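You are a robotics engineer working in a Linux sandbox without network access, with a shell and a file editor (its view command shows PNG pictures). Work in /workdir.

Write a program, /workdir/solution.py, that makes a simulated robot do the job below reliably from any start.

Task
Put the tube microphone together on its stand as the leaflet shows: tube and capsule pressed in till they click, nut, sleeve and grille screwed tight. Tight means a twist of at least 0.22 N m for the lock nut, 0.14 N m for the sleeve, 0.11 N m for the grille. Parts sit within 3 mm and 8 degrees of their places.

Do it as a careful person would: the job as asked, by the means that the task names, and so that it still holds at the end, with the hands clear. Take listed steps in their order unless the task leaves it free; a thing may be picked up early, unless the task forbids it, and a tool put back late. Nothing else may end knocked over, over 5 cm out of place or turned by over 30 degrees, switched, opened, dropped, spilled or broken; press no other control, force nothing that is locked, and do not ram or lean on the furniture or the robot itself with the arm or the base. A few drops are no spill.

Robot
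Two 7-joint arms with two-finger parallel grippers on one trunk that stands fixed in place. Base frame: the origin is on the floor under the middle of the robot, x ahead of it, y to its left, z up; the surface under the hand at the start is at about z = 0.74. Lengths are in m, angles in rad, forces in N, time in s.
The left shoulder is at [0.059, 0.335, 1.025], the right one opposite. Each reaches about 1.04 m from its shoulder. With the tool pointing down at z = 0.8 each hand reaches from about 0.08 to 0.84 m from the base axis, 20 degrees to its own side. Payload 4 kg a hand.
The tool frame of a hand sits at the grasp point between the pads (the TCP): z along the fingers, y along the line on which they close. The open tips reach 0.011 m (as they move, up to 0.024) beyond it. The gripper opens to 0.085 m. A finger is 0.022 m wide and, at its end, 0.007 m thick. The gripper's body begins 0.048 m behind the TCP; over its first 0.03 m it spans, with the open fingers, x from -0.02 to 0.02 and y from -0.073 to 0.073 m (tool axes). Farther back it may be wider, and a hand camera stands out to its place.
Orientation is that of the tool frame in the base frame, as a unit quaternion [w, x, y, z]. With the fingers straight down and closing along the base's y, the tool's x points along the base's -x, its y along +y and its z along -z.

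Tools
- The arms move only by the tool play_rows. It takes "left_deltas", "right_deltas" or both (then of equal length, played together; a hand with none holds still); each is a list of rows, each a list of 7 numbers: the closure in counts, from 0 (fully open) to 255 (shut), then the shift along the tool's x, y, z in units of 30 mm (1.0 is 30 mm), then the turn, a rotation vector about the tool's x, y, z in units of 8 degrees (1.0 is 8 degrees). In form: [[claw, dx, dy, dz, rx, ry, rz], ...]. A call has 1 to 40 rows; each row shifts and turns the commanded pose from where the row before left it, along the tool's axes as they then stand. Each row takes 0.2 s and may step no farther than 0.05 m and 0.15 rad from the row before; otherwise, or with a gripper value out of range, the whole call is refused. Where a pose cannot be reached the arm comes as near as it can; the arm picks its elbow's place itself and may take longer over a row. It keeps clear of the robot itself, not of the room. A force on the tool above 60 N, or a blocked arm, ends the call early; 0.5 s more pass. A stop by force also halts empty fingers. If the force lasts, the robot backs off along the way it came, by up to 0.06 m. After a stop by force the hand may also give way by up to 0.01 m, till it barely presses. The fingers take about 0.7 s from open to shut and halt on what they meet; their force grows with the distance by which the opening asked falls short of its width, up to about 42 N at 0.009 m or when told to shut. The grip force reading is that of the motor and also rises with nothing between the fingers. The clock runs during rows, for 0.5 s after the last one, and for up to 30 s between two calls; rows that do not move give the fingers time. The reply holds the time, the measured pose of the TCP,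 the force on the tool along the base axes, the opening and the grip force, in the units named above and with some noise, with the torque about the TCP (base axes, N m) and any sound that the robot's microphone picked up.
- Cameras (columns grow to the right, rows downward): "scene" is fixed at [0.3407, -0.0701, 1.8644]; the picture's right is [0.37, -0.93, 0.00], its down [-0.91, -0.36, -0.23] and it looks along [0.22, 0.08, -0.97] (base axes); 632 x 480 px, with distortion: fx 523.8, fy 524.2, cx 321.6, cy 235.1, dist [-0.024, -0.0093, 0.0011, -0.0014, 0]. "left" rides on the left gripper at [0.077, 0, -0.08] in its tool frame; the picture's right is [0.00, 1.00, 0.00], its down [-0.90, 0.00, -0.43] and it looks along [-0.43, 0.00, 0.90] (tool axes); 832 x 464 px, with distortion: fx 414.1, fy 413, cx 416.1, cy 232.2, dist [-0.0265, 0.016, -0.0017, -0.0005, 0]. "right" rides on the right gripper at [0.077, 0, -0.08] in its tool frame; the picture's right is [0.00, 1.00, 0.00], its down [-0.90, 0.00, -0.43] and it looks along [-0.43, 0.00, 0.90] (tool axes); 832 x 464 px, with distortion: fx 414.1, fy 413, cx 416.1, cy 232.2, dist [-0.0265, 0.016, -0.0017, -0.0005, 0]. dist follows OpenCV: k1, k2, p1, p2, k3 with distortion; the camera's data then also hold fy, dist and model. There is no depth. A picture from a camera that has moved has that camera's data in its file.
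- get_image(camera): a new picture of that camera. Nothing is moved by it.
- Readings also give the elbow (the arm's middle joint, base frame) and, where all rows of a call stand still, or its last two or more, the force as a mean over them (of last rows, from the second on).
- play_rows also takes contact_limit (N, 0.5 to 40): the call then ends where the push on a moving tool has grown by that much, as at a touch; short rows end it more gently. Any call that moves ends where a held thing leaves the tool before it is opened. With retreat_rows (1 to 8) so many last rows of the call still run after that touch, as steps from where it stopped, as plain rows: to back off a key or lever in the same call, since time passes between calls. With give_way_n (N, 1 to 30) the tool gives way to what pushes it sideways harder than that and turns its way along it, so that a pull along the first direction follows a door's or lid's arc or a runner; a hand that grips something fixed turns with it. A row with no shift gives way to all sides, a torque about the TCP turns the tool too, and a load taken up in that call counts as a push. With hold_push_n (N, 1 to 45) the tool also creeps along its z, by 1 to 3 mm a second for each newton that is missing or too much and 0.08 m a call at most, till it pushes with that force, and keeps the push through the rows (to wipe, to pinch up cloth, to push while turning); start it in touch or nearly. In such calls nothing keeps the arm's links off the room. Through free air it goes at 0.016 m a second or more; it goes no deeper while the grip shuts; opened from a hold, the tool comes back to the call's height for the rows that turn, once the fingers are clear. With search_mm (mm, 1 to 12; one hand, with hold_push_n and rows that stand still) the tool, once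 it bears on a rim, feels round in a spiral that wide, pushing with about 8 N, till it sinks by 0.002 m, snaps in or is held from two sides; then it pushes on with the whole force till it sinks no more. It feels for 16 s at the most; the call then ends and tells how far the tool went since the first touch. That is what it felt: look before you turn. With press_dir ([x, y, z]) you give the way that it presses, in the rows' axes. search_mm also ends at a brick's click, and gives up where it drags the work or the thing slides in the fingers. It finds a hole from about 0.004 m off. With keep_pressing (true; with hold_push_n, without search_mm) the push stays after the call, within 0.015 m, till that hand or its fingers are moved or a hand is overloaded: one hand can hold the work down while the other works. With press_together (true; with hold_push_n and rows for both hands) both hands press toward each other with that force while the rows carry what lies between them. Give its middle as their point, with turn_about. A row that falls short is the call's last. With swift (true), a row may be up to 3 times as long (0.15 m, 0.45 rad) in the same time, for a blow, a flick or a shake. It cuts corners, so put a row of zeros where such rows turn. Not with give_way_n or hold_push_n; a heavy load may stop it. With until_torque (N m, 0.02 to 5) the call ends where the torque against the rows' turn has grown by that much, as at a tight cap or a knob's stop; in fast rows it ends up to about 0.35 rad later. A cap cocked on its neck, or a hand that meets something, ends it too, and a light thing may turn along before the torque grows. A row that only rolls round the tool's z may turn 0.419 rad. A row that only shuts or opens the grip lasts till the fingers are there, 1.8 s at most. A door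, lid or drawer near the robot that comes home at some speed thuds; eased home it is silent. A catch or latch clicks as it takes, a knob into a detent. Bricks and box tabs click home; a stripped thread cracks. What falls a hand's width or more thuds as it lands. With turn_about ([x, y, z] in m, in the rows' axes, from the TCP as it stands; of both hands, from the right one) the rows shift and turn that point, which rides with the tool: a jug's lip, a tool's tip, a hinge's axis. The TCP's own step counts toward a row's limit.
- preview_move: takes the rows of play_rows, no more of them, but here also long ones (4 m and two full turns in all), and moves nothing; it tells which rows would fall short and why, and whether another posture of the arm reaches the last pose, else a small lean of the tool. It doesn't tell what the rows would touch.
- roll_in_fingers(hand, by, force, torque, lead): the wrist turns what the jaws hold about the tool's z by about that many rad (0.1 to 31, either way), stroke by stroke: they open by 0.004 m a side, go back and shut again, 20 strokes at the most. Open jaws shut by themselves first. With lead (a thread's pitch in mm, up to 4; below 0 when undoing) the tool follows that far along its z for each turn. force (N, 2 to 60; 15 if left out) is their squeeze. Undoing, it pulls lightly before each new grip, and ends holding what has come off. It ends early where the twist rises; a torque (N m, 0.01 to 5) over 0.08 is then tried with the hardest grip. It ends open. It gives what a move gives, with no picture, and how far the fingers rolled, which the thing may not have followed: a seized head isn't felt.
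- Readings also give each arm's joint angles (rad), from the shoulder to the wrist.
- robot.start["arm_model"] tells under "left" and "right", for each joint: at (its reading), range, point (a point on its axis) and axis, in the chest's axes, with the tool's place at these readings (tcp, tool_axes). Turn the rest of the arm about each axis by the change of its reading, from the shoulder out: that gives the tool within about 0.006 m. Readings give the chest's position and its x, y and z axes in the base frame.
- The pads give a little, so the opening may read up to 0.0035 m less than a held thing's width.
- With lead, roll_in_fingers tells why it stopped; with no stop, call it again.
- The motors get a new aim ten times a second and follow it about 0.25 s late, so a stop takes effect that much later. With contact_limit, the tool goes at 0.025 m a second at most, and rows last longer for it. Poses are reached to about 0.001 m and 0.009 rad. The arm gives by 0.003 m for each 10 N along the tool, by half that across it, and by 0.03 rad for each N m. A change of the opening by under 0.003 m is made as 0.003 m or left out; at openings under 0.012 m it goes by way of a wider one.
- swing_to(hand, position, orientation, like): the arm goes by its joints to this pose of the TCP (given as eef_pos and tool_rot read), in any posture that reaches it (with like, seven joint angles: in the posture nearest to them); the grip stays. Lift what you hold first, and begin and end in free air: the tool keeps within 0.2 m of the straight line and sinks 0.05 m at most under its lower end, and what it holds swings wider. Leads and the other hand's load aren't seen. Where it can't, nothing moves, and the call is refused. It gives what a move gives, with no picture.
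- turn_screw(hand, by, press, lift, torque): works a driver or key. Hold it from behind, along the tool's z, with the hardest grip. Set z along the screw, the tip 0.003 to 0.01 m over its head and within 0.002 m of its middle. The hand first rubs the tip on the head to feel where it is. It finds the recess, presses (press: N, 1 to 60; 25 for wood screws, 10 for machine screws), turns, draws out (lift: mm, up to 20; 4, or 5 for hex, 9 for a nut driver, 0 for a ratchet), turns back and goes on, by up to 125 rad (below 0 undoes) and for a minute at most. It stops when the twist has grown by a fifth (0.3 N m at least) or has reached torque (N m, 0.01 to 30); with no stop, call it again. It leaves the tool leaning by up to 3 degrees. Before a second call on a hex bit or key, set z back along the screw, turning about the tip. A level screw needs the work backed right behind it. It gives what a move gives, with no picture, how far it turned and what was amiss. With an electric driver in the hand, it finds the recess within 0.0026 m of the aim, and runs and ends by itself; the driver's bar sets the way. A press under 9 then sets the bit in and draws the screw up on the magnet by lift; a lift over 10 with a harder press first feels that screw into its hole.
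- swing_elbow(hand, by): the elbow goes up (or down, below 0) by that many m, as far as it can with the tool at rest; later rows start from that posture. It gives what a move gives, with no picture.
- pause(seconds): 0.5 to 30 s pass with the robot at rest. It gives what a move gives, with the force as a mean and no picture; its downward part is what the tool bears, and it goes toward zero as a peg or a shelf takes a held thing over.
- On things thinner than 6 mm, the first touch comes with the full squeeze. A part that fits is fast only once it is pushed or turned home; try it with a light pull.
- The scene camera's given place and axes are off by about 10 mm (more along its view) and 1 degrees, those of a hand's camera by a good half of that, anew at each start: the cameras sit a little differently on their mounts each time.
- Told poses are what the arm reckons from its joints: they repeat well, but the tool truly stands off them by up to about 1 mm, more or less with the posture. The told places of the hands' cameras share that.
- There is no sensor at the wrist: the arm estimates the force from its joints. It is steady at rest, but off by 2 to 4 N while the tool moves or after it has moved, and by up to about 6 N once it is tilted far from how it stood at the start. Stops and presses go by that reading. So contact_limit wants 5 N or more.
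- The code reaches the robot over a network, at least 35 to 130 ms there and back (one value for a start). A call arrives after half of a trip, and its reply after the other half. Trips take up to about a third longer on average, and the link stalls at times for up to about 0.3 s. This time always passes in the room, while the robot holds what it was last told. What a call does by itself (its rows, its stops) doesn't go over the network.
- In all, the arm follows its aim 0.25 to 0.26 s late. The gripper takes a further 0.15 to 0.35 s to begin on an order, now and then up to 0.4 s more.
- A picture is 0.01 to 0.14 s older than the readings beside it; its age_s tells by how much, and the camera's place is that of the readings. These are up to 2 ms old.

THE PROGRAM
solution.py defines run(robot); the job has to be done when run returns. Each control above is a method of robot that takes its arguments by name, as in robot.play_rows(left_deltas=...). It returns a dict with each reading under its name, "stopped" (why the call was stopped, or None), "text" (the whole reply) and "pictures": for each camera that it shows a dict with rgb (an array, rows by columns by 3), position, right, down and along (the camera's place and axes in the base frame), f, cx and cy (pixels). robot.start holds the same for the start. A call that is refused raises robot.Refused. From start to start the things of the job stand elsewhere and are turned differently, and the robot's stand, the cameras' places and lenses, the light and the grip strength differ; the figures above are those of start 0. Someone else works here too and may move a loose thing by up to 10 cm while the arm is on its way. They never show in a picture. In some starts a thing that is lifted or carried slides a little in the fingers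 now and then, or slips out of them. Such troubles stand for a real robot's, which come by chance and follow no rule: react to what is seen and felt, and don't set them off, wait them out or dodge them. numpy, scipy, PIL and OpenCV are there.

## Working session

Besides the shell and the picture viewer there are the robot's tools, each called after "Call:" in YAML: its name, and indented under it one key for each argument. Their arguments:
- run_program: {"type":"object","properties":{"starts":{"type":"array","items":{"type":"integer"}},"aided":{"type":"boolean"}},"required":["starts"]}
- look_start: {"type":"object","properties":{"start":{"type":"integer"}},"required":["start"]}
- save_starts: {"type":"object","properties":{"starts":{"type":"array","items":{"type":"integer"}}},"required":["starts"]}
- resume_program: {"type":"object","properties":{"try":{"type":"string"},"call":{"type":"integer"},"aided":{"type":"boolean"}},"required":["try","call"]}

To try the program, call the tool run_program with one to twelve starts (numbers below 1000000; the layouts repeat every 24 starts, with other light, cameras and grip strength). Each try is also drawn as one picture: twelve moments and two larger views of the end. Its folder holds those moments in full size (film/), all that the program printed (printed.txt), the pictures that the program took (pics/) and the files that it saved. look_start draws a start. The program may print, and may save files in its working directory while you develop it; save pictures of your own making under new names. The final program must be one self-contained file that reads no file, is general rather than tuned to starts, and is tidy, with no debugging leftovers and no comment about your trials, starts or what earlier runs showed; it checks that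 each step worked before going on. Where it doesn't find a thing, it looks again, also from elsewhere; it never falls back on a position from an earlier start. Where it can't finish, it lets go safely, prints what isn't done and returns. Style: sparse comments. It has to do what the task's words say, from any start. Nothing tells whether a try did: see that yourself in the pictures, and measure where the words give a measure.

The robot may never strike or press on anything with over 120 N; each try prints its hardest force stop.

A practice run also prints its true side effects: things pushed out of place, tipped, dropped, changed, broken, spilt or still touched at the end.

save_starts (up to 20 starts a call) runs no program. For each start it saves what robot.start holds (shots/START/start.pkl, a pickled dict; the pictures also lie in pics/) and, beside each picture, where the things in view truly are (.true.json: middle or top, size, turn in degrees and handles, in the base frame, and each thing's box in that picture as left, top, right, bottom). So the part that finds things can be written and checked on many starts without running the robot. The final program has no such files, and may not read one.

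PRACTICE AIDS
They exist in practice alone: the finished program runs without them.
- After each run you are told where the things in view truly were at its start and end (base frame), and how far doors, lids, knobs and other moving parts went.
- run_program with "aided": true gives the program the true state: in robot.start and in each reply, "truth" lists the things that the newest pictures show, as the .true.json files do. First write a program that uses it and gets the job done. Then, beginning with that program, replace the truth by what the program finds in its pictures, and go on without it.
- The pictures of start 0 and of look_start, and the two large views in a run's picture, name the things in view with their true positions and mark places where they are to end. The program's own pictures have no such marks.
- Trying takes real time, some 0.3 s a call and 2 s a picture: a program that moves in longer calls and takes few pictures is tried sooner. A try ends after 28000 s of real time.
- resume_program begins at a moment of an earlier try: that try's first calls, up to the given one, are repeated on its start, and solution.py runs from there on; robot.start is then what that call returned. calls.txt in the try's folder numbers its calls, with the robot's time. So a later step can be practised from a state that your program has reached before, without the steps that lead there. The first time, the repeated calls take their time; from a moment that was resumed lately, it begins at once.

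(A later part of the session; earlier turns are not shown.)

```bash
cd /workdir && cat src/40_arm.py && cat dev/wrap.py && cat dev/build.py dev/full.py
```

```text
# ---------------------------------------------------------------- arms

OPEN = 0.085
CAMERA = frame((0.077, 0, -0.08), turn(Y * -25.5 * DEG) @ turn(Z * 90 * DEG))
DOWN = turn(Y * np.pi)
ROOM = (Solids.one(frame((0, 0, 0.6)), (0.14, 0.38, 0.34))            # the trunk
        + Solids.one(frame((1.4, 0, 1)), (0.32, 2, 1))                 # the wall
        + Solids.one(frame((0.7, -1.1, 0.45)), (0.6, 0.5, 0.5)))       # the shelf beside the table


def rotations(axis, angle):
    k = np.cross(np.eye(3), axis)
    angle = np.asarray(angle)[..., None, None]
    return np.eye(3) + np.sin(angle) * k + (1 - np.cos(angle)) * (k @ k)


def times(matrix, vector):
    return (matrix @ np.asarray(vector)[..., None])[..., 0]


def dot(a, b):
    return (a * b).sum(-1)


def wrapped(angle):
    return (angle + np.pi) % (2 * np.pi) - np.pi


def angle_about(axis, a, b):
    return np.arctan2(dot(np.cross(a, b), axis), dot(a, b) - dot(a, axis) * dot(b, axis))


def angle_giving(m, axis, u, value, sign):
    """The turn of u about the axis after which its dot product with m has the value."""
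    fixed = dot(m, axis) * dot(u, axis)
    a, b = dot(m, u) - fixed, dot(m, np.cross(axis, u))
    ratio = (value - fixed) / np.hypot(a, b)
    return wrapped(np.arctan2(b, a) + sign * np.arccos(np.where(np.abs(ratio) <= 1, ratio, np.nan)))


class Chain:
    """Kinematics of one arm."""
    SWIVELS = np.repeat(np.linspace(-2.1, 2.1, 15), 2)
    FLIPS = np.tile([1, -1], 15)

    def __init__(self, start, side):
        model = start["arm_model"][side]
        moved = frame(start["chest position"], turn(turn_of(np.array(start["chest axes"]).T)))
        self.points, self.axes, self.limits = np.zeros((7, 3)), np.zeros((7, 3)), np.array(model["range"])
        for j, (point, axis, angle) in enumerate(zip(model["point"], unit(model["axis"]), model["at"])):
            self.points[j], self.axes[j] = apply(moved, point), moved[:3, :3] @ axis
            moved = moved @ frame(point) @ spin(axis, -angle) @ frame(-np.array(point))
        self.tool = moved @ frame(model["tcp"], turn(turn_of(np.array(model["tool_axes"]).T)))
        self.shoulder = self.points[0] + self.axes[0] * dot(self.points[1] - self.points[0], self.axes[0])
        self.wrist = apply(inv(self.tool), self.points[5])

    def forward(self, q):
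        """Tool poses and joint places for postures."""
        axes, shift, joints = np.eye(3), np.zeros(q.shape[:-1] + (3,)), []
        for j in range(7):
            joints.append(times(axes, self.points[j]) + shift)
            axes = axes @ rotations(self.axes[j], q[..., j])
            shift = joints[-1] - times(axes, self.points[j])
        tool = np.zeros(q.shape[:-1] + (4, 4))
        tool[..., :3, :3], tool[..., :3, 3] = axes @ self.tool[:3, :3], times(axes, self.tool[:3, 3]) + shift
        tool[..., 3, 3] = 1
        return tool, np.stack(joints, -2)

    def inverse(self, tools):
        """For each tool pose one posture for each elbow swivel and wrist flip; nan where there is none."""
        p, a = self.points, self.axes
        aim = (times(tools[..., :3, :3], self.wrist) + tools[..., :3, 3] - self.shoulder)[..., None, :]
        swivel = rotations(a[2], self.SWIVELS)
        fore, upper = p[5] - p[3], p[3] - p[2] - times(swivel.swapaxes(1, 2), self.shoulder - p[2])
        q4 = angle_giving(upper, a[3], fore, (dot(aim, aim) - dot(fore, fore) - dot(upper, upper)) / 2, 1)
        elbow = swivel @ rotations(a[3], q4)
        reach = times(elbow, fore) + times(swivel, upper)
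        q2 = angle_giving(Z, a[1], reach, aim[..., 2], np.sign(a[1, 1]))
        q1 = angle_about(a[0], times(rotations(a[1], q2), reach), aim)
        arm = rotations(a[0], q1) @ rotations(a[1], q2) @ elbow
        rest = arm.swapaxes(-1, -2) @ (tools[..., None, :3, :3] @ self.tool[:3, :3].T)
        last = times(rest, a[6])
        q6 = angle_giving(a[4], a[5], a[6], dot(last, a[4]), self.FLIPS)
        q5 = angle_about(a[4], times(rotations(a[5], q6), a[6]), last)
        roll = (rotations(a[4], q5) @ rotations(a[5], q6)).swapaxes(-1, -2) @ rest
        q7 = angle_about(a[6], a[5], times(roll, a[5]))
        return np.stack(np.broadcast_arrays(q1, q2, self.SWIVELS, q4, q5, q6, q7), -1)

    def bent(self, q, places):
        """Postures near the given ones that bring the TCP to the places."""
        for _ in range(6):
            tools = self.forward(q[:, None] + np.vstack([np.zeros(7), 1e-4 * np.eye(7)]))[0][..., :3, 3]
            slope = (tools[:, 1:] - tools[:, :1]) / 1e-4
            pull = np.linalg.solve(slope.swapaxes(1, 2) @ slope + 1e-3 * np.eye(3), (places - tools[:, 0])[..., None])
            q = np.clip(q + np.clip((slope @ pull)[..., 0], -0.4, 0.4), *(self.limits + [0.15, -0.15]).T)
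        return q

    def strain(self, q):
        """How awkward postures are: near a limit, stretched out or with the wrist in line."""
        room = np.minimum(q - self.limits[:, 0], self.limits[:, 1] - q)
        cost = (np.maximum(0.5 - room, 0) ** 2).sum(-1) * 8 + 0.15 * q[..., 2] ** 2
        cost += 3 * np.maximum(0.8 - q[..., 3], 0) + 2 * np.maximum(0.3 - np.abs(q[..., 5]), 0)
        return np.where(room.min(-1) > 0.13, cost, np.inf)


def gripper_balls(width):
    """Balls (x, y, z, radius) that cover the gripper with its camera; the first 24 are the pads."""
    half, tip = width / MM / 2, fingertip(width) / MM
    balls = [(x, side * (half + 3.5), tip - z, 3.5) for side in (1, -1) for x in (-7.5, 0, 7.5) for z in (3.5, 11, 20, 32)]
    for side in (1, -1):
        balls += [(0, side * (half + 8), tip - z, 8.5) for z in (22, 32)]
        balls += [(x, side * (half + 13), tip - 47, 12) for x in (-5, 5)]
        balls += [(0, side * (half + 22), tip - 58, 16), (0, side * (half / 2 + 32), -68, 22), (0, side * 26, -68, 23)]
        balls += [(62, side * 22, -160, 40)]
    balls += [(0, 0, -70, 24), (0, 0, -104, 44), (0, 0, -135, 46), (85, 0, -92, 32), (70, 0, -125, 32)]
    balls += [(0, 0, z, 54) for z in (-175, -220, -265, -310)]
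    return np.array(balls) * MM


def spread_over(tools, balls):
    return np.einsum("...ij,nj->...ni", tools[..., :3, :3], balls[:, :3]) + tools[..., None, :3, 3]


def link(a, b, radius):
    along = unit(b - a)
    across = unit(np.cross(along, np.eye(3)[np.abs(along).argmin()]))
    pose = frame((a + b) / 2, np.array([across, np.cross(along, across), along]).T)
    return Solids.one(pose, (radius, radius, norm(b - a) / 2 + radius * 0.8), True)


def between(a, b, step):
    return np.linspace(a, b, int(np.abs(b - a).max() / step) + 2)


class Hand:
    """One arm with its gripper and camera. Poses are in the frame in which its pictures are told."""

    def __init__(self, robot, side):
        self.robot, self.side, self.reading = robot, side, robot.start
        self.chain = Chain(robot.start, side)
        self.mount, self.table, self.offsets = np.eye(4), None, []
        self.asked, self.sounds = OPEN, ""
        self.cargo, self.grasp, self.load = None, None, np.zeros((0, 4))
        self.held, self.gripped, self.down = None, None, None
        self.note_offset(robot.start["pictures"][side])
        self.other, self.aim, self.doubt = None, self.told(), 1

    def note_offset(self, picture):
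        self.offsets.append(picture["position"] - apply(self.told(), CAMERA[:3, 3]))

    def read(self, name):
        return np.array(self.reading[f"{self.side}_{name}"])

    def told(self):
        return frame(self.read("eef_pos"), Rotation.from_quat(np.roll(self.read("tool_rot"), -1)).as_matrix())

    @property
    def pose(self):
        return shifted(self.told(), np.mean(self.offsets, 0))

    @property
    def posture(self):
        return self.read("joint angles")

    @property
    def width(self):
        return float(np.clip(self.read("gripper_width"), 0, OPEN))

    def call(self, control, **arguments):
        try:
            self.reading = self.other.reading = getattr(self.robot, control)(**arguments)
        except self.robot.Refused as refusal:
            raise Trouble(f"{control} was refused: {refusal}") from None
        self.sounds = self.other.sounds = f"{self.sounds}{self.reading.get('heard') or ''}"
        return self.reading

    def take(self, name, grasp, pose):
        """Notes that the fingers have shut on a part with this pose; they bring it to their middle."""
        self.cargo, self.grasp, self.held = name, grasp, inv(self.pose) @ pose
        self.held[1, 3] -= apply(self.held, PARTS[name].middle)[1]
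        self.gripped, self.down = self.held, -self.pose[2, :3]
        points = np.vstack([SHAPES[name].edges, SHAPES[name].skin])[:, :3]
        points = points[np.unique(np.round(points / 0.02), axis=0, return_index=True)[1]]
        self.load = np.c_[apply(self.held, points), np.full(len(points), 4 * MM)]

    def holds(self, width):
        return self.read("gripper_force") > 1.2 and abs(self.width + MM - width) < 4.5 * MM

    def let_go(self, opening):
        self.cargo, self.load = None, np.zeros((0, 4))
        self.grip(opening)

    def solids(self):
        joints, pose, half = self.chain.forward(self.posture)[1], self.pose, self.width / 2
        tip = fingertip(self.width)
        hand = Solids.one(frame((0, 0, -0.063)), (0.02, half / 2 + 0.052, 0.015))
        hand += Solids.one(frame((0.065, 0, -0.15)), (0.04, 0.05, 0.045))
        for side in (1, -1):
            hand += Solids.one(frame((0, side * (half + 0.0035), tip - 0.0188)), (0.011, 0.0035, 0.0188))
            hand += Solids.one(frame((0, side * (half + 0.008), tip - 0.027)), (0.008, 0.007, 0.014))
            hand += Solids.one(frame((0, side * (half + 0.018), tip - 0.052)), (0.016, 0.019, 0.014))
        arm = link(joints[1], joints[3], 0.06) + link(joints[3], joints[5], 0.05)
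        return hand.at(pose) + arm + link(joints[5], apply(pose, (0, 0, -0.115)), 0.046)

    def camera_solid(self):
        return Solids.one(self.pose @ frame((0.085, 0, -0.092)), (0.025, 0.025, 0.025))

    # ------------------------------------------------------------ planning

    def arm_gap(self, joints, solids):
        """Least distance of upper arm and forearm from the solids and the table."""
        shares = np.linspace(0, 1, 6)[:, None]
        elbow = joints[..., None, 3, :]
        points = np.concatenate([elbow + (joints[..., None, 1, :] - elbow) * shares[:4],
                                 elbow + (joints[..., None, 5, :] - elbow) * shares], -2)
        return np.minimum(solids.distance(points), points[..., 2] - TABLE - 0.01).min(-1) - 0.06

    def gap(self, q, solids):
        """Least distance of arm, gripper and load from the solids and from what may lie on the table."""
        tools, joints = self.chain.forward(q)
        balls = np.vstack([gripper_balls(self.width)[::-1][:30], gripper_balls(self.width)[:24:4], self.load])
        points = spread_over(tools, balls)
        hand = np.minimum(solids.distance(points), points[..., 2] - TABLE - 0.005) - balls[:, 3]
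        return np.minimum(hand.min(-1), self.arm_gap(joints, solids))

    def rate(self, paths, solids):
        """Cost of each straight path of tool poses, and the best posture in which to start it."""
        q = self.chain.inverse(paths)
        cost = self.chain.strain(q).max(1)
        jump = np.nan_to_num(np.abs(np.diff(q, axis=1)).max((1, 3), initial=0), nan=9)
        cost += np.where(jump < 1.0, jump, np.inf) + 0.06 * np.nan_to_num(np.abs(q[:, 0] - self.posture)).sum(-1)
        order = np.argsort(cost, axis=1)[:, :5]
        cost = np.take_along_axis(cost, order, 1)
        q = np.take_along_axis(q, order[:, None, :, None], 2).swapaxes(1, 2)
        live = np.isfinite(cost)
        gap = self.arm_gap(self.chain.forward(q[live][:, [0, -1]])[1], solids).min(1)
        cost[live] += np.where(gap > 0.015, 25 * np.maximum(0.06 - gap, 0), np.inf)
        best = cost.argmin(1)
        return cost[np.arange(len(cost)), best], q[np.arange(len(cost)), best, 0]

    def route(self, goal, solids):
        """Postures from here to the goal between which the joints can go straight."""
        ends = np.array([self.posture, goal])
        near_ends = self.gap(ends, solids) - 0.003

        def free(a, b):
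            q = between(a, b, 0.04)
            away = np.abs(q[:, None] - ends).max(2)
            return (self.gap(q, solids) > np.minimum((near_ends + 0.04 * away).min(1), 0.025)).all()

        def shortened(path):
            short, at = [], 0
            while at < len(path) - 1:
                at = next(j for j in range(len(path) - 1, at, -1) if j == at + 1 or free(path[at], path[j]))
                short.append(path[at])
            return short

        if free(*ends):
            return [goal]
        shares = np.array([0.06, 0.28, 0.5, 0.72, 0.94])[:, None]
        a, b = self.chain.forward(ends)[0][:, :3, 3]
        for lift, back in sorted(itertools.product((0, 0.025, 0.05, 0.08, 0.12, 0.18), (0, 0.06, 0.12)), key=sum):
            places = a + (b - a) * shares + Z * lift - X * back * np.sin(np.pi * shares)
            path = [ends[0], *self.chain.bent(ends[0] + (ends[1] - ends[0]) * shares, places), goal]
            if all(map(free, path, path[1:])):
                return shortened(path)
        chance = np.random.default_rng(0)
        trees = [[[ends[0]]], [[ends[1]]]]
        for k in range(1500):
            own, far = trees[k % 2], trees[1 - k % 2]
            wish = ends[0] + (ends[1] - ends[0]) * chance.uniform(-0.1, 1.1, 7) + chance.normal(0, 0.3 + k / 1500, 7)
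            wish = np.clip(wish - np.eye(7)[1] * chance.uniform(0, 0.4), *(self.chain.limits + [0.2, -0.2]).T)
            branch = min(own, key=lambda path: norm(path[-1] - wish))
            wish = branch[-1] + (wish - branch[-1]) * min(1, chance.uniform(0.3, 2) / norm(wish - branch[-1]))
            if not free(branch[-1], wish):
                continue
            own.append(branch + [wish])
            meeting = min(far, key=lambda path: norm(path[-1] - wish))
            if free(wish, meeting[-1]):
                return shortened((own[-1] + meeting[::-1])[::-1 if k % 2 else 1])
        raise Trouble(f"no free way for the {self.side} arm")

    # ------------------------------------------------------------ moving

    def swing(self, tools, postures):
        """To the last of the poses by the joints; where that is refused, halfway and on, or through all of them."""
        pose, half = tools[-1], len(tools) // 2
        place = pose[:3, 3] - np.mean(self.offsets, 0)
        try:
            reply = self.call("swing_to", hand=self.side, position=place.tolist(), like=postures[-1].tolist(),
                              orientation=np.roll(Rotation.from_matrix(pose[:3, :3]).as_quat(), 1).tolist())
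        except Trouble:
            if half < 4:
                return self.move(pose)
            self.swing(tools[:half + 1], postures[:half + 1])
            return self.swing(tools[half:], postures[half:])
        self.aim, self.doubt = frame(place, pose[:3, :3]), 0
        if reply["stopped"]:
            self.lose_aim()
            raise Trouble(f"the {self.side} arm was stopped: {reply['stopped']}")

    def travel(self, pose, posture, solids):
        """Goes by the joints, in legs that each keep the tool near a straight line."""
        corners = [self.posture] + self.route(posture, solids)
        for a, b in zip(corners, corners[1:]):
            q = between(a, b, 0.05)
            tools = self.chain.forward(q)[0]
            if b is corners[-1]:
                tools[-1] = pose
            at = 0
            while at < len(q) - 1:
                to = next(j for j in range(len(q) - 1, at, -1) if self.near_line(tools[at:j + 1, :3, 3]))
                self.swing(tools[at:to + 1], q[at:to + 1])
                at = to

    @staticmethod
    def near_line(points):
        stray = norm(points - np.linspace(points[0], points[-1], len(points))).max()
        return stray < 0.15 and points[:, 2].min() > points[[0, -1], 2].min() - 0.03

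    def lose_aim(self):
        self.aim, self.doubt = self.told(), 0.5

    def play(self, steps, widths=None, **options):
        """Plays steps (shift and turn, in the tool's axes) and keeps track of the pose that is commanded."""
        widths = np.clip(widths or [self.asked] * len(steps), 0, OPEN)
        rows = np.c_[np.round(255 * (1 - widths / OPEN)), np.array(steps) / np.repeat([0.03, 8 * DEG], 3)]
        reply = self.call("play_rows", **{f"{self.side}_deltas": (rows.round(6) + 0).tolist()}, **options)
        self.asked = widths[-1]
        for step in steps:
            self.aim = self.aim @ nudge(step)
        astray = apart(self.aim, self.told())[0] > 3 * MM
        if reply["stopped"] or "search_mm" in options or astray and self.doubt > 0.4:
            self.lose_aim()
        elif np.any(steps) and not astray:
            self.aim = part_way(self.aim, self.told(), self.doubt)
            self.doubt /= 1 + self.doubt
        return reply

    def steps_to(self, goal, step):
        here = shifted(self.aim, np.mean(self.offsets, 0))
        way, twist = goal[:3, 3] - here[:3, 3], turn_of(here[:3, :3].T @ goal[:3, :3])
        count = int(np.clip(np.ceil(max(norm(way) / step, norm(twist) / 0.1)), 1, 38))
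        return [np.r_[way @ here[:3, :3] @ turn(twist * k / count), twist] / count for k in range(count)]

    def slide(self, goal, step=0.02, **options):
        """Straight to a pose; tells why it was stopped, if it was."""
        return self.play(self.steps_to(goal, step), **options)["stopped"]

    def move(self, goal, step=0.02, within=3 * MM):
        """Straight to a pose through free air."""
        off, askew = apart(self.pose, goal)
        if off < min(within, MM) and askew < 0.015:
            return
        stopped, aim = self.slide(goal, step, contact_limit=10), goal
        for _ in range(4):
            if stopped or apart(self.pose, goal)[0] < within:
                break
            aim = shifted(aim, 0.4 * np.clip(goal[:3, 3] - self.pose[:3, 3], -2 * MM, 2 * MM))
            stopped = self.slide(aim, contact_limit=10)
        off, askew = apart(self.pose, goal)
        if stopped or off > max(within, 3 * MM) or askew > 0.05:
            raise Trouble(f"the {self.side} hand did not get to its place: {stopped or 'out of reach'}")

    def grip(self, width):
        if abs(np.clip(width, 0, OPEN) - self.asked) > 0.3 * MM or width > self.width + 3 * MM:
            self.play([np.zeros(6)], [width])

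    def picture(self):
        picture = self.robot.get_image(camera=self.side)["pictures"][self.side]
        self.note_offset(picture)
        return View(picture, self.mount, self.solids() + self.other.solids() + self.other.camera_solid(), self.table)

# ================= dev harness
import pickle, base64, time as _time, os
np.set_printoptions(suppress=True, linewidth=200, precision=4)
class Spy:
    def __init__(self, robot, n=0):
        self._r = robot; self.start = robot.start; self.Refused = robot.Refused; self.n = n; self.f = open('log.txt', 'w'); self.loud = False
    def __getattr__(self, name):
        def call(**k):
            short = {a: (f'{len(b)} rows claw {b[-1][0]:.0f} sum {np.sum(b,0)[1:].round(2)}' if a.endswith('deltas') else np.round(b, 3).tolist() if isinstance(b, list) else b) for a, b in k.items() if a != 'like'}
            try: r = getattr(self._r, name)(**k)
            except self.Refused as e:
                self.f.write(f'REFUSED {name} {short} {e}\n'); self.f.flush(); raise
            self.n += 1
            h = k.get('hand') or ('left' if 'left_deltas' in k else 'right' if 'right_deltas' in k else None)
            line = f'#{self.n} {name} ' + ' '.join(f'{b}' if a.endswith('deltas') or a in ('hand', 'camera') else f'{a}={b}' for a, b in short.items() if name != 'swing_to' or a == 'hand')
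            if 'time' in r: line += f' t={r["time"]}'
            if h: line += f' pos={r[h+"_eef_pos"]} F={r[h+"_wrist_force"]} T={r[h+"_wrist_torque"]} w={r[h+"_gripper_width"]} g={r[h+"_gripper_force"]}'
            extra = [l for l in r['text'].split('\n') if l and not l.startswith(('left_', 'right_', 'time:', 'chest')) and 'joints allow' not in l] if name != 'get_image' else []
            other = {a: b for a, b in r.items() if not a.startswith(('left_', 'right_', 'chest')) and a not in ('time', 'text', 'pictures', 'taken', 'truth', 'stopped') and 'joints allow' not in a and b}
            line += f' | {extra} {list(other)}' if extra or other else ''
            self.f.write(line + '\n'); self.f.flush()
            if self.loud: print(line)
            return r
        return call
def say(*a):
    print(*a); SPY.f.write('  ' + ' '.join(map(str, a)) + '\n'); SPY.f.flush()
def show(p): return f'{(p[:3,3]/MM).round(1)} z={p[:3,2].round(3)} hx={heading(p[:3,0])/DEG:.1f}'
def overlay(tag, views, items, others=Solids(), size=480):
    ims = []
    for v in views:
        im = (255*(np.clip(v.rgb, 0, 255)/255.)**0.6).astype(np.uint8)
        U = [v.outline(s, p, others)[1] for s, p in items]; allu = np.vstack(U)
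        if len(allu) == 0: allu = np.array([[0, 0], v.size])
        c = (allu.min(0)+allu.max(0))/2; r = (allu.max(0)-allu.min(0)).max()/2*1.1+12; zoom = size/2/r; o = c-r
        im = cv2.warpAffine(im, np.array([[zoom, 0, -o[0]*zoom], [0, zoom, -o[1]*zoom]]), (size, size), flags=cv2.INTER_CUBIC)
        for u in U:
            for a in u: cv2.circle(im, tuple(int(t) for t in np.round((a-o)*zoom*16)), 10, (0, 255, 0), -1, cv2.LINE_AA, 4)
        cv2.putText(im, f'{SPY.n} {tag}', (4, 16), 0, 0.55, (255, 255, 0), 1, cv2.LINE_AA)
        ims.append(im)
    overlay.k += 1
    cv2.imwrite(f'ov_{SPY.n:03d}_{overlay.k:03d}_{tag}.jpg', ims[-1][..., ::-1])
overlay.k = 0
def note(*a): SPY.f.write('  ' + ' '.join(map(str, a)) + '\n'); SPY.f.flush()
def patch(cls, name):
    def deco(f):
        old = getattr(cls, name); setattr(cls, name, lambda self, *a, **k: f(old, self, *a, **k))
    return deco
def sg(s): return f'sup {s.support:.2f} col {s.colour:.2f}' + ('' if s.credible else ' NO')
LAST = []
_best_of = best_of
def best_of(s): b = _best_of(s); LAST[:] = [b, list(s)]; return b
_refine = refine
SUP = []
def refine(*a, **k): r = _refine(*a, **k); SUP.append(r[1]); del SUP[:-5]; return r
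_calibrate = calibrate
def calibrate(views, base):
    r = _calibrate(views, base); note('calibrate', (r[0][:3, 3] / MM).round(1), (turn_of(r[0][:3, :3]) / DEG).round(2), show(r[1]), np.round(r[2:], 2)); return r
@patch(Job, 'hunt')
def _(old, self, name, views, upset):
    s = old(self, name, views, upset); note('hunt', name, s.pose is not None and show(s.pose), sg(s)); return s
@patch(Job, 'spot')
def _(old, self, name, view, *a, **k):
    p = self.bench.poses[name]; ok = old(self, name, view, *a, **k); s = LAST[0]
    if name == 'filter' and self.in_holder(): note('spot filter in holder', ok, round(SUP[-1], 2)); overlay('spot_filter', [view], [(SHAPES[name], self.bench.poses[name])], self.bench.screens(name)); return ok
    note('spot', name, show(s.pose), 'moved', ((s.pose[:3, 3] - p[:3, 3]) / MM).round(1), round(apart(s.pose, p)[1] / DEG, 1), sg(s), [round(float(x.support), 2) for x in LAST[1]])
    overlay('spot_' + name, [view], [(self.bench.shape(name), s.pose)], self.bench.screens(name)); return ok
@patch(Job, 'fit_held')
def _(old, self, hand, view, doubt):
    h = old(self, hand, view, doubt); d = inv(hand.held) @ h
    note('held', hand.cargo, 'slid', ((h[:3, 3] - hand.held[:3, 3]) / MM).round(1), 'turned', (turn_of(h[:3, :3] @ hand.held[:3, :3].T) / DEG).round(1), 'sup', np.round(SUP[-2:], 2))
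    overlay('held_' + hand.cargo, [view], [(SHAPES[hand.cargo], view.tool @ h)], self.bench.screens()); return h
@patch(Job, 'sight_base')
def _(old, self, views, name):
    B = self.bench; p = B.poses['base']; b = BEARERS.get(name); ok = old(self, views, name); q = B.poses['base']
    note('base', 'moved', ((q[:3, 3] - p[:3, 3]) / MM).round(1), round(wrapped(heading(q[:3, 0]) - heading(p[:3, 0])) / DEG, 2), 'sup', np.round(SUP[-3 if b and ok else -2:], 2), (B.fitted[b][:3, 3] / MM).round(1) if b else '', '' if ok else 'GONE')
    overlay('base', views[-1:], [(B.shape('base'), q)], B.screens('base')); return ok
@patch(Job, 'sight_seated')
def _(old, self, name, views, askew):
    s = old(self, name, views, askew); note('seated', name, show(inv(self.bench.seat(name)) @ s.pose), sg(s), len(views), askew)
    overlay('seated_' + name, views[-1:], [(SHAPES[name], s.pose)], self.bench.screens(name)); return s
@patch(Job, 'choose')
def _(old, self, name, e):
    t = _time.time(); p = old(self, name, e); note('plan', name, round(p.cost, 1), p.hand.side, p.grasp.key, 'direct' if p.place else 'SHIFT', f'open {p.pick.opening / MM:.0f} {_time.time() - t:.0f}s'); return p
@patch(Job, 'lower')
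def _(old, self, hand, tool, *a):
    r = old(self, hand, tool, *a); note('lowered', hand.cargo, round(r / MM, 1)); return r
@patch(Job, 'stroke')
def _(old, self, plan, *a):
    r = old(self, plan, *a); note('stroke', plan.grasp.key, np.round(a[1:], 2), '->', round(r[0], 2), round(r[1], 2)); return r
@patch(Job, 'recover')
def _(old, self):
    e = sys.exc_info()[1]; note('RECOVER', e); return old(self)
@patch(Job, 'work_on')
def _(old, self, name):
    checkpoint(self, name); note('==', name, f'real {_time.time() - T0:.0f}s'); return old(self, name)
@patch(Job, 'place')
def _(old, self, hand): return old(self, hand)
import sys; T0 = _time.time()
def checkpoint(job, tag, **more):
    job.hands[0].call('pause', seconds=0.5)
    keep = lambda d: {k: v for k, v in d.items() if k not in ('robot', 'other', 'reading', 'hands', 'bench', 'chain', 'grasp', 'unexplored', 'explore', 'work_on')}
    pickle.dump(dict(job=keep(vars(job)), bench=vars(job.bench), hands=[keep(vars(h)) for h in job.hands], chains=[vars(h.chain) for h in job.hands], n=SPY.n, more=more), open(f'state_{SPY.n:03d}_{tag}.pkl', 'wb'))
def restore(robot):
    global SPY
    s = pickle.loads(base64.b64decode(STATE)); SPY = Spy(robot, s['n'])
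    job = Job.__new__(Job); vars(job).update(s['job']); job.bench = Bench(); job.unexplored = Solids(); vars(job.bench).update(s['bench']); job.hands = []
    for d, c in zip(s['hands'], s['chains']):
        h = Hand.__new__(Hand); vars(h).update(d); h.robot = SPY; h.reading = robot.start; h.grasp = None; 'aim' in d or h.lose_aim(); h.chain = Chain.__new__(Chain); vars(h.chain).update(c); job.hands.append(h)
    job.hands[0].other, job.hands[1].other = job.hands[::-1]
    job.more = s['more']
    return job
def begin(robot):
    global SPY
    if STATE: return restore(robot)
    SPY = Spy(robot); return Job(SPY)
def truth(job, *names, cam='scene'):
    r = SPY.get_image(camera=cam)
    say('TRUTH', *[f"{t['name']} {t['centre']} yaw {t['yaw']} tilt {t['tilt']} ft {t.get('foot_top_z')};" for t in (r.get('truth') or {} if isinstance(r.get('truth'), list) else (r.get('truth') or {}).get('things', [])) if any(n in t['name'] for n in names)])
def inbase(job, hand): return show(inv(job.bench.poses['base']) @ hand.pose @ hand.held)
_twr = tube_way_round
def tube_way_round(p, v):
    q = _twr(p, v); note('tube way', 'kept' if q is p else 'FLIPPED'); return q
import sys,glob,base64
src=''.join(open(f).read() for f in sorted(glob.glob('/workdir/src/*.py')))
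if len(sys.argv)>1:
    st=[a for a in sys.argv[1:] if a.endswith('.pkl')]
    src+=f'\nSTATE={base64.b64encode(open(st[0],"rb").read()) if st else None!r}\n'+open('/workdir/dev/wrap.py').read()
    for a in sys.argv[1:]:
        if a.endswith('.py'): src+='\n'+open(a).read()
compile(src,'solution.py','exec')
open('/workdir/solution.py','w').write(src)
_run, _Job = run, Job
def run(robot):
    global Job
    job = begin(robot)
    if STATE:
        job.explore = lambda: None; work = job.work_on; done = list(job.done); job.done = []
        job.work_on = lambda name: name in done or work(name)
    Job = lambda robot: job
    _run(SPY); print(f'calls {SPY.n} real {_time.time() - T0:.0f}s')
```

```bash
cd /workdir && cat src/55_scout.py && cat src/20_shapes.py
```

```text
# ---------------------------------------------------------------- getting about and keeping track of things

LOOKS = {"base": (BLACK, 0.06), "holder": (WOOD, 0.035), "filter": (BLACK, 0.035), "leaflet": (PALE, 0.06),
         "sleeve": (TEAL, 0.023), "ring": (RED, 0.012), "mount": (BLACK, 0.03), "body": (BRASS, 0.018),
         "grille": (GREY, 0.022), "capsule": (BRASS, 0.012), "tube": (GREY, 0.012), "nut": (PALE, 0.012)}
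STATIONS = {"left": [(0.42, 0.42), (0.64, 0.42), (0.62, 0.14)], "right": [(0.40, 0.08), (0.42, -0.22), (0.64, -0.2)]}
SURVEY_TURNS = (0, 80 * DEG, -80 * DEG)
FILTER_FOOT = 4 * MM
FAR_EDGE = Solids.one(frame((1.2, 0, TABLE)), (0.255, 1, 0.2))
UNEXPLORED = Solids.one(frame((0.7, 0.1, 0.85)), (0.4, 0.7, 0.11))


def rests(name, upset):
    """Poses in which a thing may rest on the table, each with whether its turn counts."""
    if name not in PARTS:
        return [(np.eye(4), True)]
    part = PARTS[name]
    upright, flipped, lying = (np.eye(4), name in KEYED), (part.flipped, name in KEYED), (part.lying, True)
    usual = [upright if part.squat else lying]
    unusual = {"ring": [], "filter": [], "tube": [], "mount": [flipped], "capsule": [flipped], "grille": [upright]}
    return usual + unusual.get(name, [flipped, lying if part.squat else upright]) if upset else usual


class Scout:
    """Moves the arms about the bench and finds out where the things are."""

    def __init__(self, robot):
        self.bench, self.parked, self.unexplored = Bench(), set(), UNEXPLORED
        self.hands = [Hand(robot, side) for side in HANDS]
        self.hands[0].other, self.hands[1].other = self.hands[::-1]

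    def obstacles(self, hand):
        return self.bench.hulls() + self.unexplored + ROOM + hand.other.solids() + hand.other.camera_solid()

    def park(self, hand):
        if hand.side not in self.parked:
            place = (0.27, 0.52 if hand.side == "left" else -0.52, 1.1)
            tools = np.array([frame(place, turn(Z * angle) @ DOWN) for angle in ROUND[::3]])
            cost, postures = hand.rate(tools[:, None], ROOM)
            hand.travel(tools[cost.argmin()], postures[cost.argmin()], self.obstacles(hand))
            self.parked.add(hand.side)

    def go(self, hand, tool, posture):
        self.park(hand.other)
        self.parked.discard(hand.side)
        hand.travel(tool, posture, self.obstacles(hand))

    def nearest_hand(self, point):
        return min(self.hands, key=lambda hand: norm(hand.chain.shoulder - point) + 0.25 * (hand.side in self.parked))

    # ------------------------------------------------------------ taking pictures

    def glance(self, hand, doubt=False):
        """A picture; it also tells how the part in the fingers sits now."""
        view = hand.picture()
        if hand.cargo:
            hand.held = hand.held if hand.cargo == "filter" else self.fit_held(hand, view, doubt)
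            view.blockers += SHAPES[hand.cargo].solids.at(view.tool @ hand.held)
        return view

    def fit_held(self, hand, view, doubt):
        """The held part's pose in the tool frame. It may have slid the way its weight pulled, or any way if in doubt."""
        shape, screens, axes = SHAPES[hand.cargo], self.bench.screens(), view.tool[:3, :3]
        pulls, hand.down = unit(np.linspace(hand.down, -axes[2], 4) * (1, 0, 1)), -axes[2]
        slides = (pulls[:, None] * np.arange(1.5, 9, 0.5)[:, None] * MM).reshape(-1, 3)
        slides = grid(6 * MM, 0.6 * MM, (X, Z)) if doubt else slides
        poses = [view.tool @ hand.gripped]
        poses.append(seek(shape, poses, [view], slides @ axes.T, screens, most=400)[0])
        spread = np.array([6e-4, 3e-4, 6e-4, 0.002, 0.002, 0.002]) * shape.contrast
        if hand.cargo in KEYED:
            spread[5] = 0.02
        (kept, support), (slid, better) = (refine(shape, pose, [view], spread, view.tool, screens) for pose in poses)
        if better > 1.12 * support + 0.01 and apart(kept, slid)[0] > MM:
            hand.gripped, kept = inv(view.tool) @ poses[1], slid
        return inv(view.tool) @ kept

    def views_of(self, hand, point, distance, tilts, without=()):
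        """A view of a point for each of the tilts, from as different sides as may be."""
        moves, views = rate_looks(hand, self.bench, point, distance, (0, 15, 30, 45), without), []
        for tilt in tilts if moves else ():
            def cost(move):
                along = (move.tool @ CAMERA)[:3, 2]
                alike = [2 * dot(along, view.pose[:3, 2]) - 1.5 * apart(move.tool, view.tool)[1] for view in views]
                return move.cost + 4 * abs(np.arccos(-along[2] * 0.9999) - tilt * DEG) + max(alike, default=0)
            move = min(moves, key=cost)
            self.go(hand, move.tool, move.posture)
            views.append(self.glance(hand))
        return views

    def survey(self, hand, yaw):
        views = []
        for x, y in STATIONS[hand.side]:
            tool = frame((x, y, TABLE + 0.3), turn(Z * yaw) @ DOWN)
            cost, postures = hand.rate(tool[None, None], self.bench.hulls() + ROOM)
            if np.isfinite(cost[0]):
                self.go(hand, tool, postures[0])
                views.append(self.glance(hand))
        return views

    # ------------------------------------------------------------ finding things

    def explore(self):
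        """Finds the base, learns from it how the cameras sit, and finds everything else."""
        views = {hand: [] for hand in self.hands}
        for yaw in SURVEY_TURNS:
            for hand in self.hands:
                views[hand] += self.survey(hand, yaw)
            if "base" in self.bench.missing:
                self.first_sight(views)
            if "base" not in self.bench.missing:
                self.review(sum(views.values(), []), yaw != 0)
            if not self.bench.missing:
                break
        if "base" in self.bench.missing:
            raise Trouble("the stand base was not found")
        self.unexplored = Solids()
        for hand in self.hands[::-1]:
            self.calibrate(hand)

    def first_sight(self, views):
        for hand, own in views.items():
            hand.table = np.median([view.table_colour() for view in own], 0)
            for view in own:
                view.table = hand.table
        colour, patch = LOOKS["base"]
        for place in blobs(colour, patch, 0.012, sum(views.values(), []), Solids(), 3):
            fits = {hand: calibrate(own, frame((*place[:2], TABLE))) for hand, own in views.items()}
            _, base, support, _ = max(fits.values(), key=lambda fit: fit[2])
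            if support > 0.2:
                self.bench.poses["base"] = base
                self.bench.missing.discard("base")
                for hand, own in views.items():
                    hand.mount = fits[hand][0]
                    for view in own:
                        view.mount = hand.mount
                return

    def calibrate(self, hand):
        for _ in range(3):
            middle = apply(self.bench.poses["base"], (DISC * MM, 0, 0.02))
            views = self.views_of(hand, middle, 0.23, (15, 15, 40), ("base",))
            if not views:
                return
            mount, base, support, latest = calibrate(views, self.bench.poses["base"])
            if support > 0.2 and latest > 0.4 * support:
                hand.mount, self.bench.poses["base"] = mount, base
                return
            self.find("base", middle)

    def review(self, views, upset=True):
        """Notes which things the views show to be gone, and looks in them for all that are missing."""
        bench = self.bench
        bench.missing |= {name for name, pose in bench.poses.items()
                          if name != "base" and absent(SHAPES[name], pose, views, bench.screens(name))}
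        for name in LOOKS:
            if name in bench.missing:
                sighting = self.hunt(name, views, upset)
                if sighting.credible:
                    bench.poses[name] = sighting.pose
                    bench.missing.discard(name)

    def hunt(self, name, views, upset):
        shape, screens = self.bench.shape(name), self.bench.screens(name)
        if name == "filter" and "holder" in self.bench.poses:
            sighting = settle(shape, raised(self.bench.poses["holder"], FILTER_FOOT), views, screens, 0, 2 * MM, 0.01)
            if sighting.credible:
                return sighting
        hulls = self.bench.hulls(name, *self.bench.missing, *self.bench.fitted) + FAR_EDGE if name in PARTS else Solids()
        return hunt(shape, rests(name, upset), views, screens, hulls, *LOOKS[name])

    def find(self, name, near):
        """Looks for a thing that is not where it was: first about there, then everywhere."""
        self.bench.missing.add(name)
        near = np.r_[near[:2], TABLE]
        self.review(self.views_of(self.nearest_hand(near), near, 0.36, (15, 15)) or self.survey(self.hands[0], 0))
        for yaw in SURVEY_TURNS:
            if name in self.bench.missing:
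                self.review(sum((self.survey(hand, yaw) for hand in self.hands), []))
        if name in self.bench.missing:
            raise Trouble(f"the {name} was not found")

    def spot(self, name, view, reach, anywhere=False):
        """Fits a loose thing about where it is thought to be; tells whether it is there."""
        shape, pose, screens = self.bench.shape(name), self.bench.poses[name], self.bench.screens(name)
        if name == "filter" and self.in_holder():
            self.spot("holder", view, reach)
            self.bench.poses[name] = pose = raised(self.bench.poses["holder"], FILTER_FOOT)
            return settle(shape, pose, [view], screens, 0, 2 * MM, 0.01).credible
        perched = name in PARTS and apply(pose, shape.edges[:, :3])[:, 2].min() > TABLE + 0.009
        swing = 7 * DEG if name not in PARTS or name in KEYED or not stands(pose) else 0
        sightings = [settle(shape, pose, [view], screens, swing, reach, *(0.04, 0.002) * int(perched))]
        if anywhere:
            middle = apply(sightings[0].pose, PARTS[name].middle)
            if not stands(pose) and name != "tube":
                sightings.append(settle(shape, turned_about(sightings[0].pose, middle, [np.pi])[0], [view], screens, swing, reach))
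            other = self.hunt(name, [view], False)
            if other.credible and not perched and norm(apply(other.pose, PARTS[name].middle) - middle) > 5 * MM:
                sightings.append(Sighting(other.pose, 0.85 * other.support, other.colour))
        sighting = best_of(sightings)
        if sighting.credible:
            self.bench.poses[name] = sighting.pose
        return sighting.credible

    def in_holder(self):
        poses = self.bench.poses
        return "holder" in poses and stands(poses["filter"]) and apart(poses["holder"], poses["filter"])[0] < 0.012

    def sight_base(self, views, name):
        """Fits the base, and the part on which another is to sit; tells whether the newest view shows the base there."""
        bench = self.bench
        shape, screens, pose = bench.shape("base"), bench.screens("base"), bench.poses["base"]
        if len(views) == 1:
            pose = seek(shape, [pose], views, grid(6 * MM, MM), screens, 2)[0]
        spread = (1e-3, 1e-3, 3e-4, 1e-4, 1e-4, 0.006 if name in ("mount", "nut", "filter") else 1e-4)
        pose = refine(shape, pose, views, spread, None, screens, (4, 3, 2, 2, 1.5, 1.5))[0]
        if refine(shape, pose, views[-1:], np.zeros(6), None, screens, (2,))[1] < (0.12 if len(views) == 1 else 0.07):
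            return False
        bench.poses["base"], below = pose, BEARERS.get(name)
        if below:
            spread = (3e-4, 3e-4, 1e-5, 1e-5, 1e-5, 0.005)
            bench.fitted[below] = inv(pose) @ refine(SHAPES[below], bench.pose(below), views, spread, None, bench.screens(below))[0]
        return True

    def sight_seated(self, name, views, askew):
        """Fits a part on or over its seat."""
        part, shape, screens = PARTS[name], SHAPES[name], self.bench.screens(name)
        seat = self.bench.seat(name)
        poses, shifts = [seat], np.arange(-3 * MM, min(part.sinks, 0.03) + 6 * MM, 0.7 * MM)[:, None] * Z
        if askew:
            poses += [seat @ spin(np.array([np.cos(way), np.sin(way), 0]), tip * DEG) for way in ROUND[::3] for tip in (8, 16)]
            shifts = (shifts[::2, None] + grid(6 * MM, 1.5 * MM)).reshape(-1, 3)
        pose = seek(shape, poses, views, shifts, screens, most=300)[0]
        spread = (1e-3, 1e-3, 3e-3, 0.03, 0.03, 0.03) if askew else (4e-4, 4e-4, 3e-3, 0.005, 0.005, 0.02)
        pose, support = refine(shape, pose, views, spread, None, screens)
        return Sighting(pose, support, colour_match(shape, pose, views, screens)[0])

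# ---------------------------------------------------------------- shapes of the things (sizes in mm)

class Shape:
    """Sharp edges, curved skin, coloured spots and solids of a thing in its own frame."""

    def __init__(self, step=2.0, contrast=1.0):
        self.step, self.contrast = step, contrast
        self.edges, self.skin, self.spots = np.zeros((0, 6)), np.zeros((0, 6)), np.zeros((0, 7))
        self.solids, self.hull = Solids(), Solids()

    def _add(self, name, points, ways, at, *extra):
        rows = np.c_[apply(at, points.reshape(-1, 3) * MM), ways.reshape(-1, 3) @ at[:3, :3].T]
        rows = np.c_[rows, np.tile(extra, (len(rows), 1))]
        setattr(self, name, np.vstack([getattr(self, name), rows]))
        return self

    def join(self, other, at):
        for name in ("edges", "skin", "spots"):
            rows = getattr(other, name)
            rows = np.c_[apply(at, rows[:, :3]), rows[:, 3:6] @ at[:3, :3].T, rows[:, 6:]]
            setattr(self, name, np.vstack([getattr(self, name), rows]))
        self.solids += other.solids.at(at)
        self.hull += other.hull.at(at)
        return self

    def _along(self, a, b, step=None):
        a, b = np.array(a, float), np.array(b, float)
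        count = max(1, round(norm(b - a) / (step or self.step)))
        return a + (np.arange(count)[:, None] + 0.5) / count * (b - a)

    def _round(self, count):
        angle = np.arange(count) * 2 * np.pi / count
        return np.c_[np.cos(angle), np.sin(angle), np.zeros(count)]

    def solid(self, middle, half, is_round=False, at=np.eye(4), opaque=True):
        piece = Solids.one(at @ frame(np.array(middle) * MM), np.array(half) * MM, is_round)
        self.hull += piece
        if opaque:
            self.solids += piece
        return self

    def circle(self, r, z, at=np.eye(4)):
        out = self._round(max(12, round(2 * np.pi * r / self.step)))
        return self._add("edges", out * r + Z * z, np.cross(Z, out), at)

    def line(self, *corners, at=np.eye(4)):
        for a, b in zip(corners, corners[1:]):
            points = self._along(a, b)
            self._add("edges", points, np.tile(unit(np.subtract(b, a)), (len(points), 1)), at)
        return self

    def rectangle(self, x0, x1, y, z, at=np.eye(4)):
        return self.line((x0, -y, z), (x1, -y, z), (x1, y, z), (x0, y, z), (x0, -y, z), at=at)

    def turned(self, *profile, at=np.eye(4), colour=None, outline=True):
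        """The surface swept by a profile of (r, z) points that runs with the outside to its right."""
        for a, b in zip(profile, profile[1:]):
            dr, dz = unit(np.subtract(b, a))
            for r, z in self._along(a, b) if outline and abs(dz) > 0.05 else ():
                out = self._round(60)
                self._add("skin", out * r + Z * z, out * dz - Z * dr, at)
            for r, z in self._along(a, b, 2 * self.step) if colour is not None else ():
                out = self._round(max(4, round(np.pi * r / self.step)))
                self._add("spots", out * r + Z * z, out * dz - Z * dr, at, colour)
        return self

    def rod(self, r, z0, z1, at=np.eye(4), colour=None, rims=(0, 1), opaque=True):
        for k in rims:
            self.circle(r, (z0, z1)[k], at)
        self.turned((r, z0), (r, z1), at=at, colour=colour)
        return self.solid((0, 0, (z0 + z1) / 2), (r, r, (z1 - z0) / 2), True, at, opaque)

    def face(self, r0, r1, z, colour, at=np.eye(4)):
        """A flat ring; it faces up where r0 > r1."""
        return self.turned((r0, z), (r1, z), at=at, colour=colour)

    def block(self, x0, x1, y, z0, z1, at=np.eye(4), colour=None):
        self.rectangle(x0, x1, y, z0, at).rectangle(x0, x1, y, z1, at)
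        for a, b in itertools.product((x0, x1), (-y, y)):
            self.line((a, b, z0), (a, b, z1), at=at)
        if colour is not None:
            for a in self._along([x0], [x1], 2 * self.step)[:, 0]:
                points = self._along((a, -y, z1), (a, y, z1), 2 * self.step)
                self._add("spots", points, np.tile(Z, (len(points), 1)), at, colour)
        return self.solid(((x0 + x1) / 2, 0, (z0 + z1) / 2), ((x1 - x0) / 2, y, (z1 - z0) / 2), at=at)

    def bend(self, r, z, radius, first, last, at=np.eye(4), colour=None):
        """A rounded rim: an arc about (r, z), swept round the axis."""
        angle = np.linspace(first, last, round((last - first) / 9) + 1) * DEG
        count = max(24, round(2 * np.pi * (r + radius) / self.step))
        out = self._round(count)
        for k, a in enumerate(angle):
            normal = (out * np.cos(a) + Z * np.sin(a)) @ turn(Z * k * 2.4)
            self._add("skin", (out * r + Z * z) @ turn(Z * k * 2.4) + normal * radius, normal, at)
        profile = np.c_[r + radius * np.cos(angle), z + radius * np.sin(angle)][::5]
        return self.turned(*profile, at=at, colour=colour, outline=False)


def beside(x):
    return frame((x * MM, 0, 0))


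BLACK, GREY, BRASS, TEAL, RED, WOOD, PALE, BARE = range(8)
POST, SOCKET, DISC = 65, -61, 13
SCREEN = frame((0, 0, 0.1657), turn(Y * 90 * DEG))
BOARD = spin(Y, -63 * DEG)

SHAPES = {
    "base": Shape(2.5).rod(89.8, 1.5, 9.3, beside(DISC))
    .turned((86, 12), (0, 16), at=beside(DISC), colour=BLACK, outline=False)
    .solid((DISC, 0, 6), (87.5, 87.5, 6), True).solid((DISC, 0, 8), (84, 84, 8), True, opaque=False)
    .rod(15.1, 16.2, 24.6).rod(6.15, 25, 33.7, rims=(1,))
    .rod(10, 14.5, 36, beside(POST)).block(POST - 5, POST + 5, 5, 36, 45.4).rod(3.6, 45.4, 56, beside(POST), rims=(1,))
    .block(SOCKET - 7.7, SOCKET + 7.7, 11.7, 15.3, 39).rectangle(SOCKET - 3.6, SOCKET + 3.6, 6.7, 39),
    "ring": Shape(1.5).rod(14.35, 0.4, 8.9, colour=RED).circle(7.4, 9.8).circle(7.4, 0.2)
    .face(14, 7.4, 10, RED).face(7.4, 14, 0, RED).solid((0, 0, 5), (13, 13, 5), True),
    "mount": Shape().rod(26.8, 0, 25.2, colour=BLACK).circle(25.2, 25.2).face(26, 0, 25.2, BLACK).face(0, 26, 0, BLACK)
    .bend(41.8, 2.7, 2.8, -180, 180, colour=BLACK).solid((0, 0, 4.5), (45, 45, 4.5), True, opaque=False)
    .block(POST - 12.7, POST + 12.7, 12.8, 0, 11.5, colour=BLACK).rectangle(POST - 5.9, POST + 5.9, 5.9, 11.5)
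    .rectangle(POST - 5.9, POST + 5.9, 5.9, 0).block(41, POST - 12.7, 6.7, 0, 11.5),
    "nut": Shape(1.5).rod(13.9, 0.5, 16, rims=(0,)).circle(13.05, 17.7).face(12, 0, 17.7, PALE)
    .solid((0, 0, 16.5), (13, 13, 1.2), True),
    "body": Shape().rod(23.05, 1.55, 29.45).rod(23.05, 29.45, 33.1, colour=BLACK, rims=(1,))
    .rod(23.05, 33.1, 35.55, rims=(1,)).rod(19.6, 37.2, 43.5, colour=BRASS, rims=(0,)).circle(18.15, 45.5)
    .circle(6.85, 45.5).face(18, 7, 46, BRASS).solid((0, 0, 22.7), (17.5, 17.5, 22.7), True),
    "tube": Shape(1.2, 0.55).rod(5.2, 0, 14, rims=(), opaque=False).rod(10.45, 9, 43.2, rims=(0,), opaque=False)
    .rod(6.05, 14.6, 38.6, colour=GREY, rims=()).rod(8.9, 14.15, 15.1, rims=()).rod(8.9, 38.15, 39.1, rims=())
    .circle(8.9, 14.65).circle(8.9, 38.6).turned((10, 44.8), (7.9, 51.7), colour=GREY).circle(10, 44.8).circle(7.9, 51.7)
    .solid((0, 0, 45.8), (9.4, 9.4, 1), True).solid((0, 0, 48.2), (7.9, 7.9, 3.5), True)
    .solid((0, 0, 51), (7, 7, 6), True, opaque=False),
    "sleeve": Shape().rod(22.95, 0.1, 76.95, colour=TEAL).circle(20.3, 0).rod(19.8, 78.2, 84.2, colour=BRASS, rims=(0,))
    .circle(18.2, 86).circle(4.85, 86).face(18, 5, 86, BRASS).solid((0, 0, 82), (17.5, 17.5, 4), True),
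    "capsule": Shape(1.2).rod(3.7, 0.5, 6, rims=(0,)).rod(11.95, 7.95, 19.65, colour=BRASS)
    .rod(11.95, 19.65, 22.4, rims=(1,)).rod(11.95, 22.4, 27.6, colour=BRASS, rims=(1,)).circle(10.9, 29).circle(9.77, 29)
    .face(4, 11, 6, BRASS).face(11, 0, 29, BRASS).solid((0, 0, 17.5), (10.6, 10.6, 11.5), True),
    "grille": Shape().rod(23, 0.1, 12.2).circle(20.3, 0.1).rod(22.7, 12.2, 39.7, colour=GREY, rims=())
    .bend(4.5, 39.7, 18.2, 0, 90, colour=GREY).solid((0, 0, 46), (17, 17, 7), True)
    .solid((0, 0, 50), (14, 14, 8), True, opaque=False),
    "filter": Shape(3).block(-3, 3, 6.1, 0, 41).rod(6.2, 41, 120, colour=BLACK, rims=(0,))
    .bend(42.9, 0, 4.1, -180, 180, SCREEN).face(40, 0, 0, BLACK, SCREEN).face(0, 40, 0, BLACK, SCREEN)
    .solid((0, 0, 0), (44, 44, 1), True, SCREEN).solid((0, 0, 0), (47, 47, 4), True, SCREEN, opaque=False),
    "holder": Shape(4).block(-175, 35, 35, 0, 24, colour=WOOD).circle(6.8, 24, beside(-148))
    .circle(4.7, 24, beside(-85)),
    "leaflet": Shape(8).block(0, 297, 210, -4, 0, BOARD, PALE).solid((148.5, 0, -86), (148.5, 210, 86), at=BOARD),
}


def fingertip(width):
    """How far the tips reach beyond the TCP at an opening."""
    return 0.05715 * np.sqrt(1 - ((width / 2 - 0.005) / 0.05715) ** 2) - 0.0322


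def pads(width):
    """The edges of the finger pads in the tool frame."""
    shape, tip = Shape(1.5), fingertip(width) / MM
    for side in (1, -1):
        inner, outer, root = side * (width / MM / 2 + 0.3), side * (width / MM / 2 + 6.7), tip - 37.5
        shape.line((11, outer, tip - 16), (11, outer, tip - 5)).line((11, inner, root), (11, outer, root))
        shape.line((-11, inner, root + 3), (-11, inner, tip - 5)).line((-6, inner, tip), (6, inner, tip))
    return shape
```

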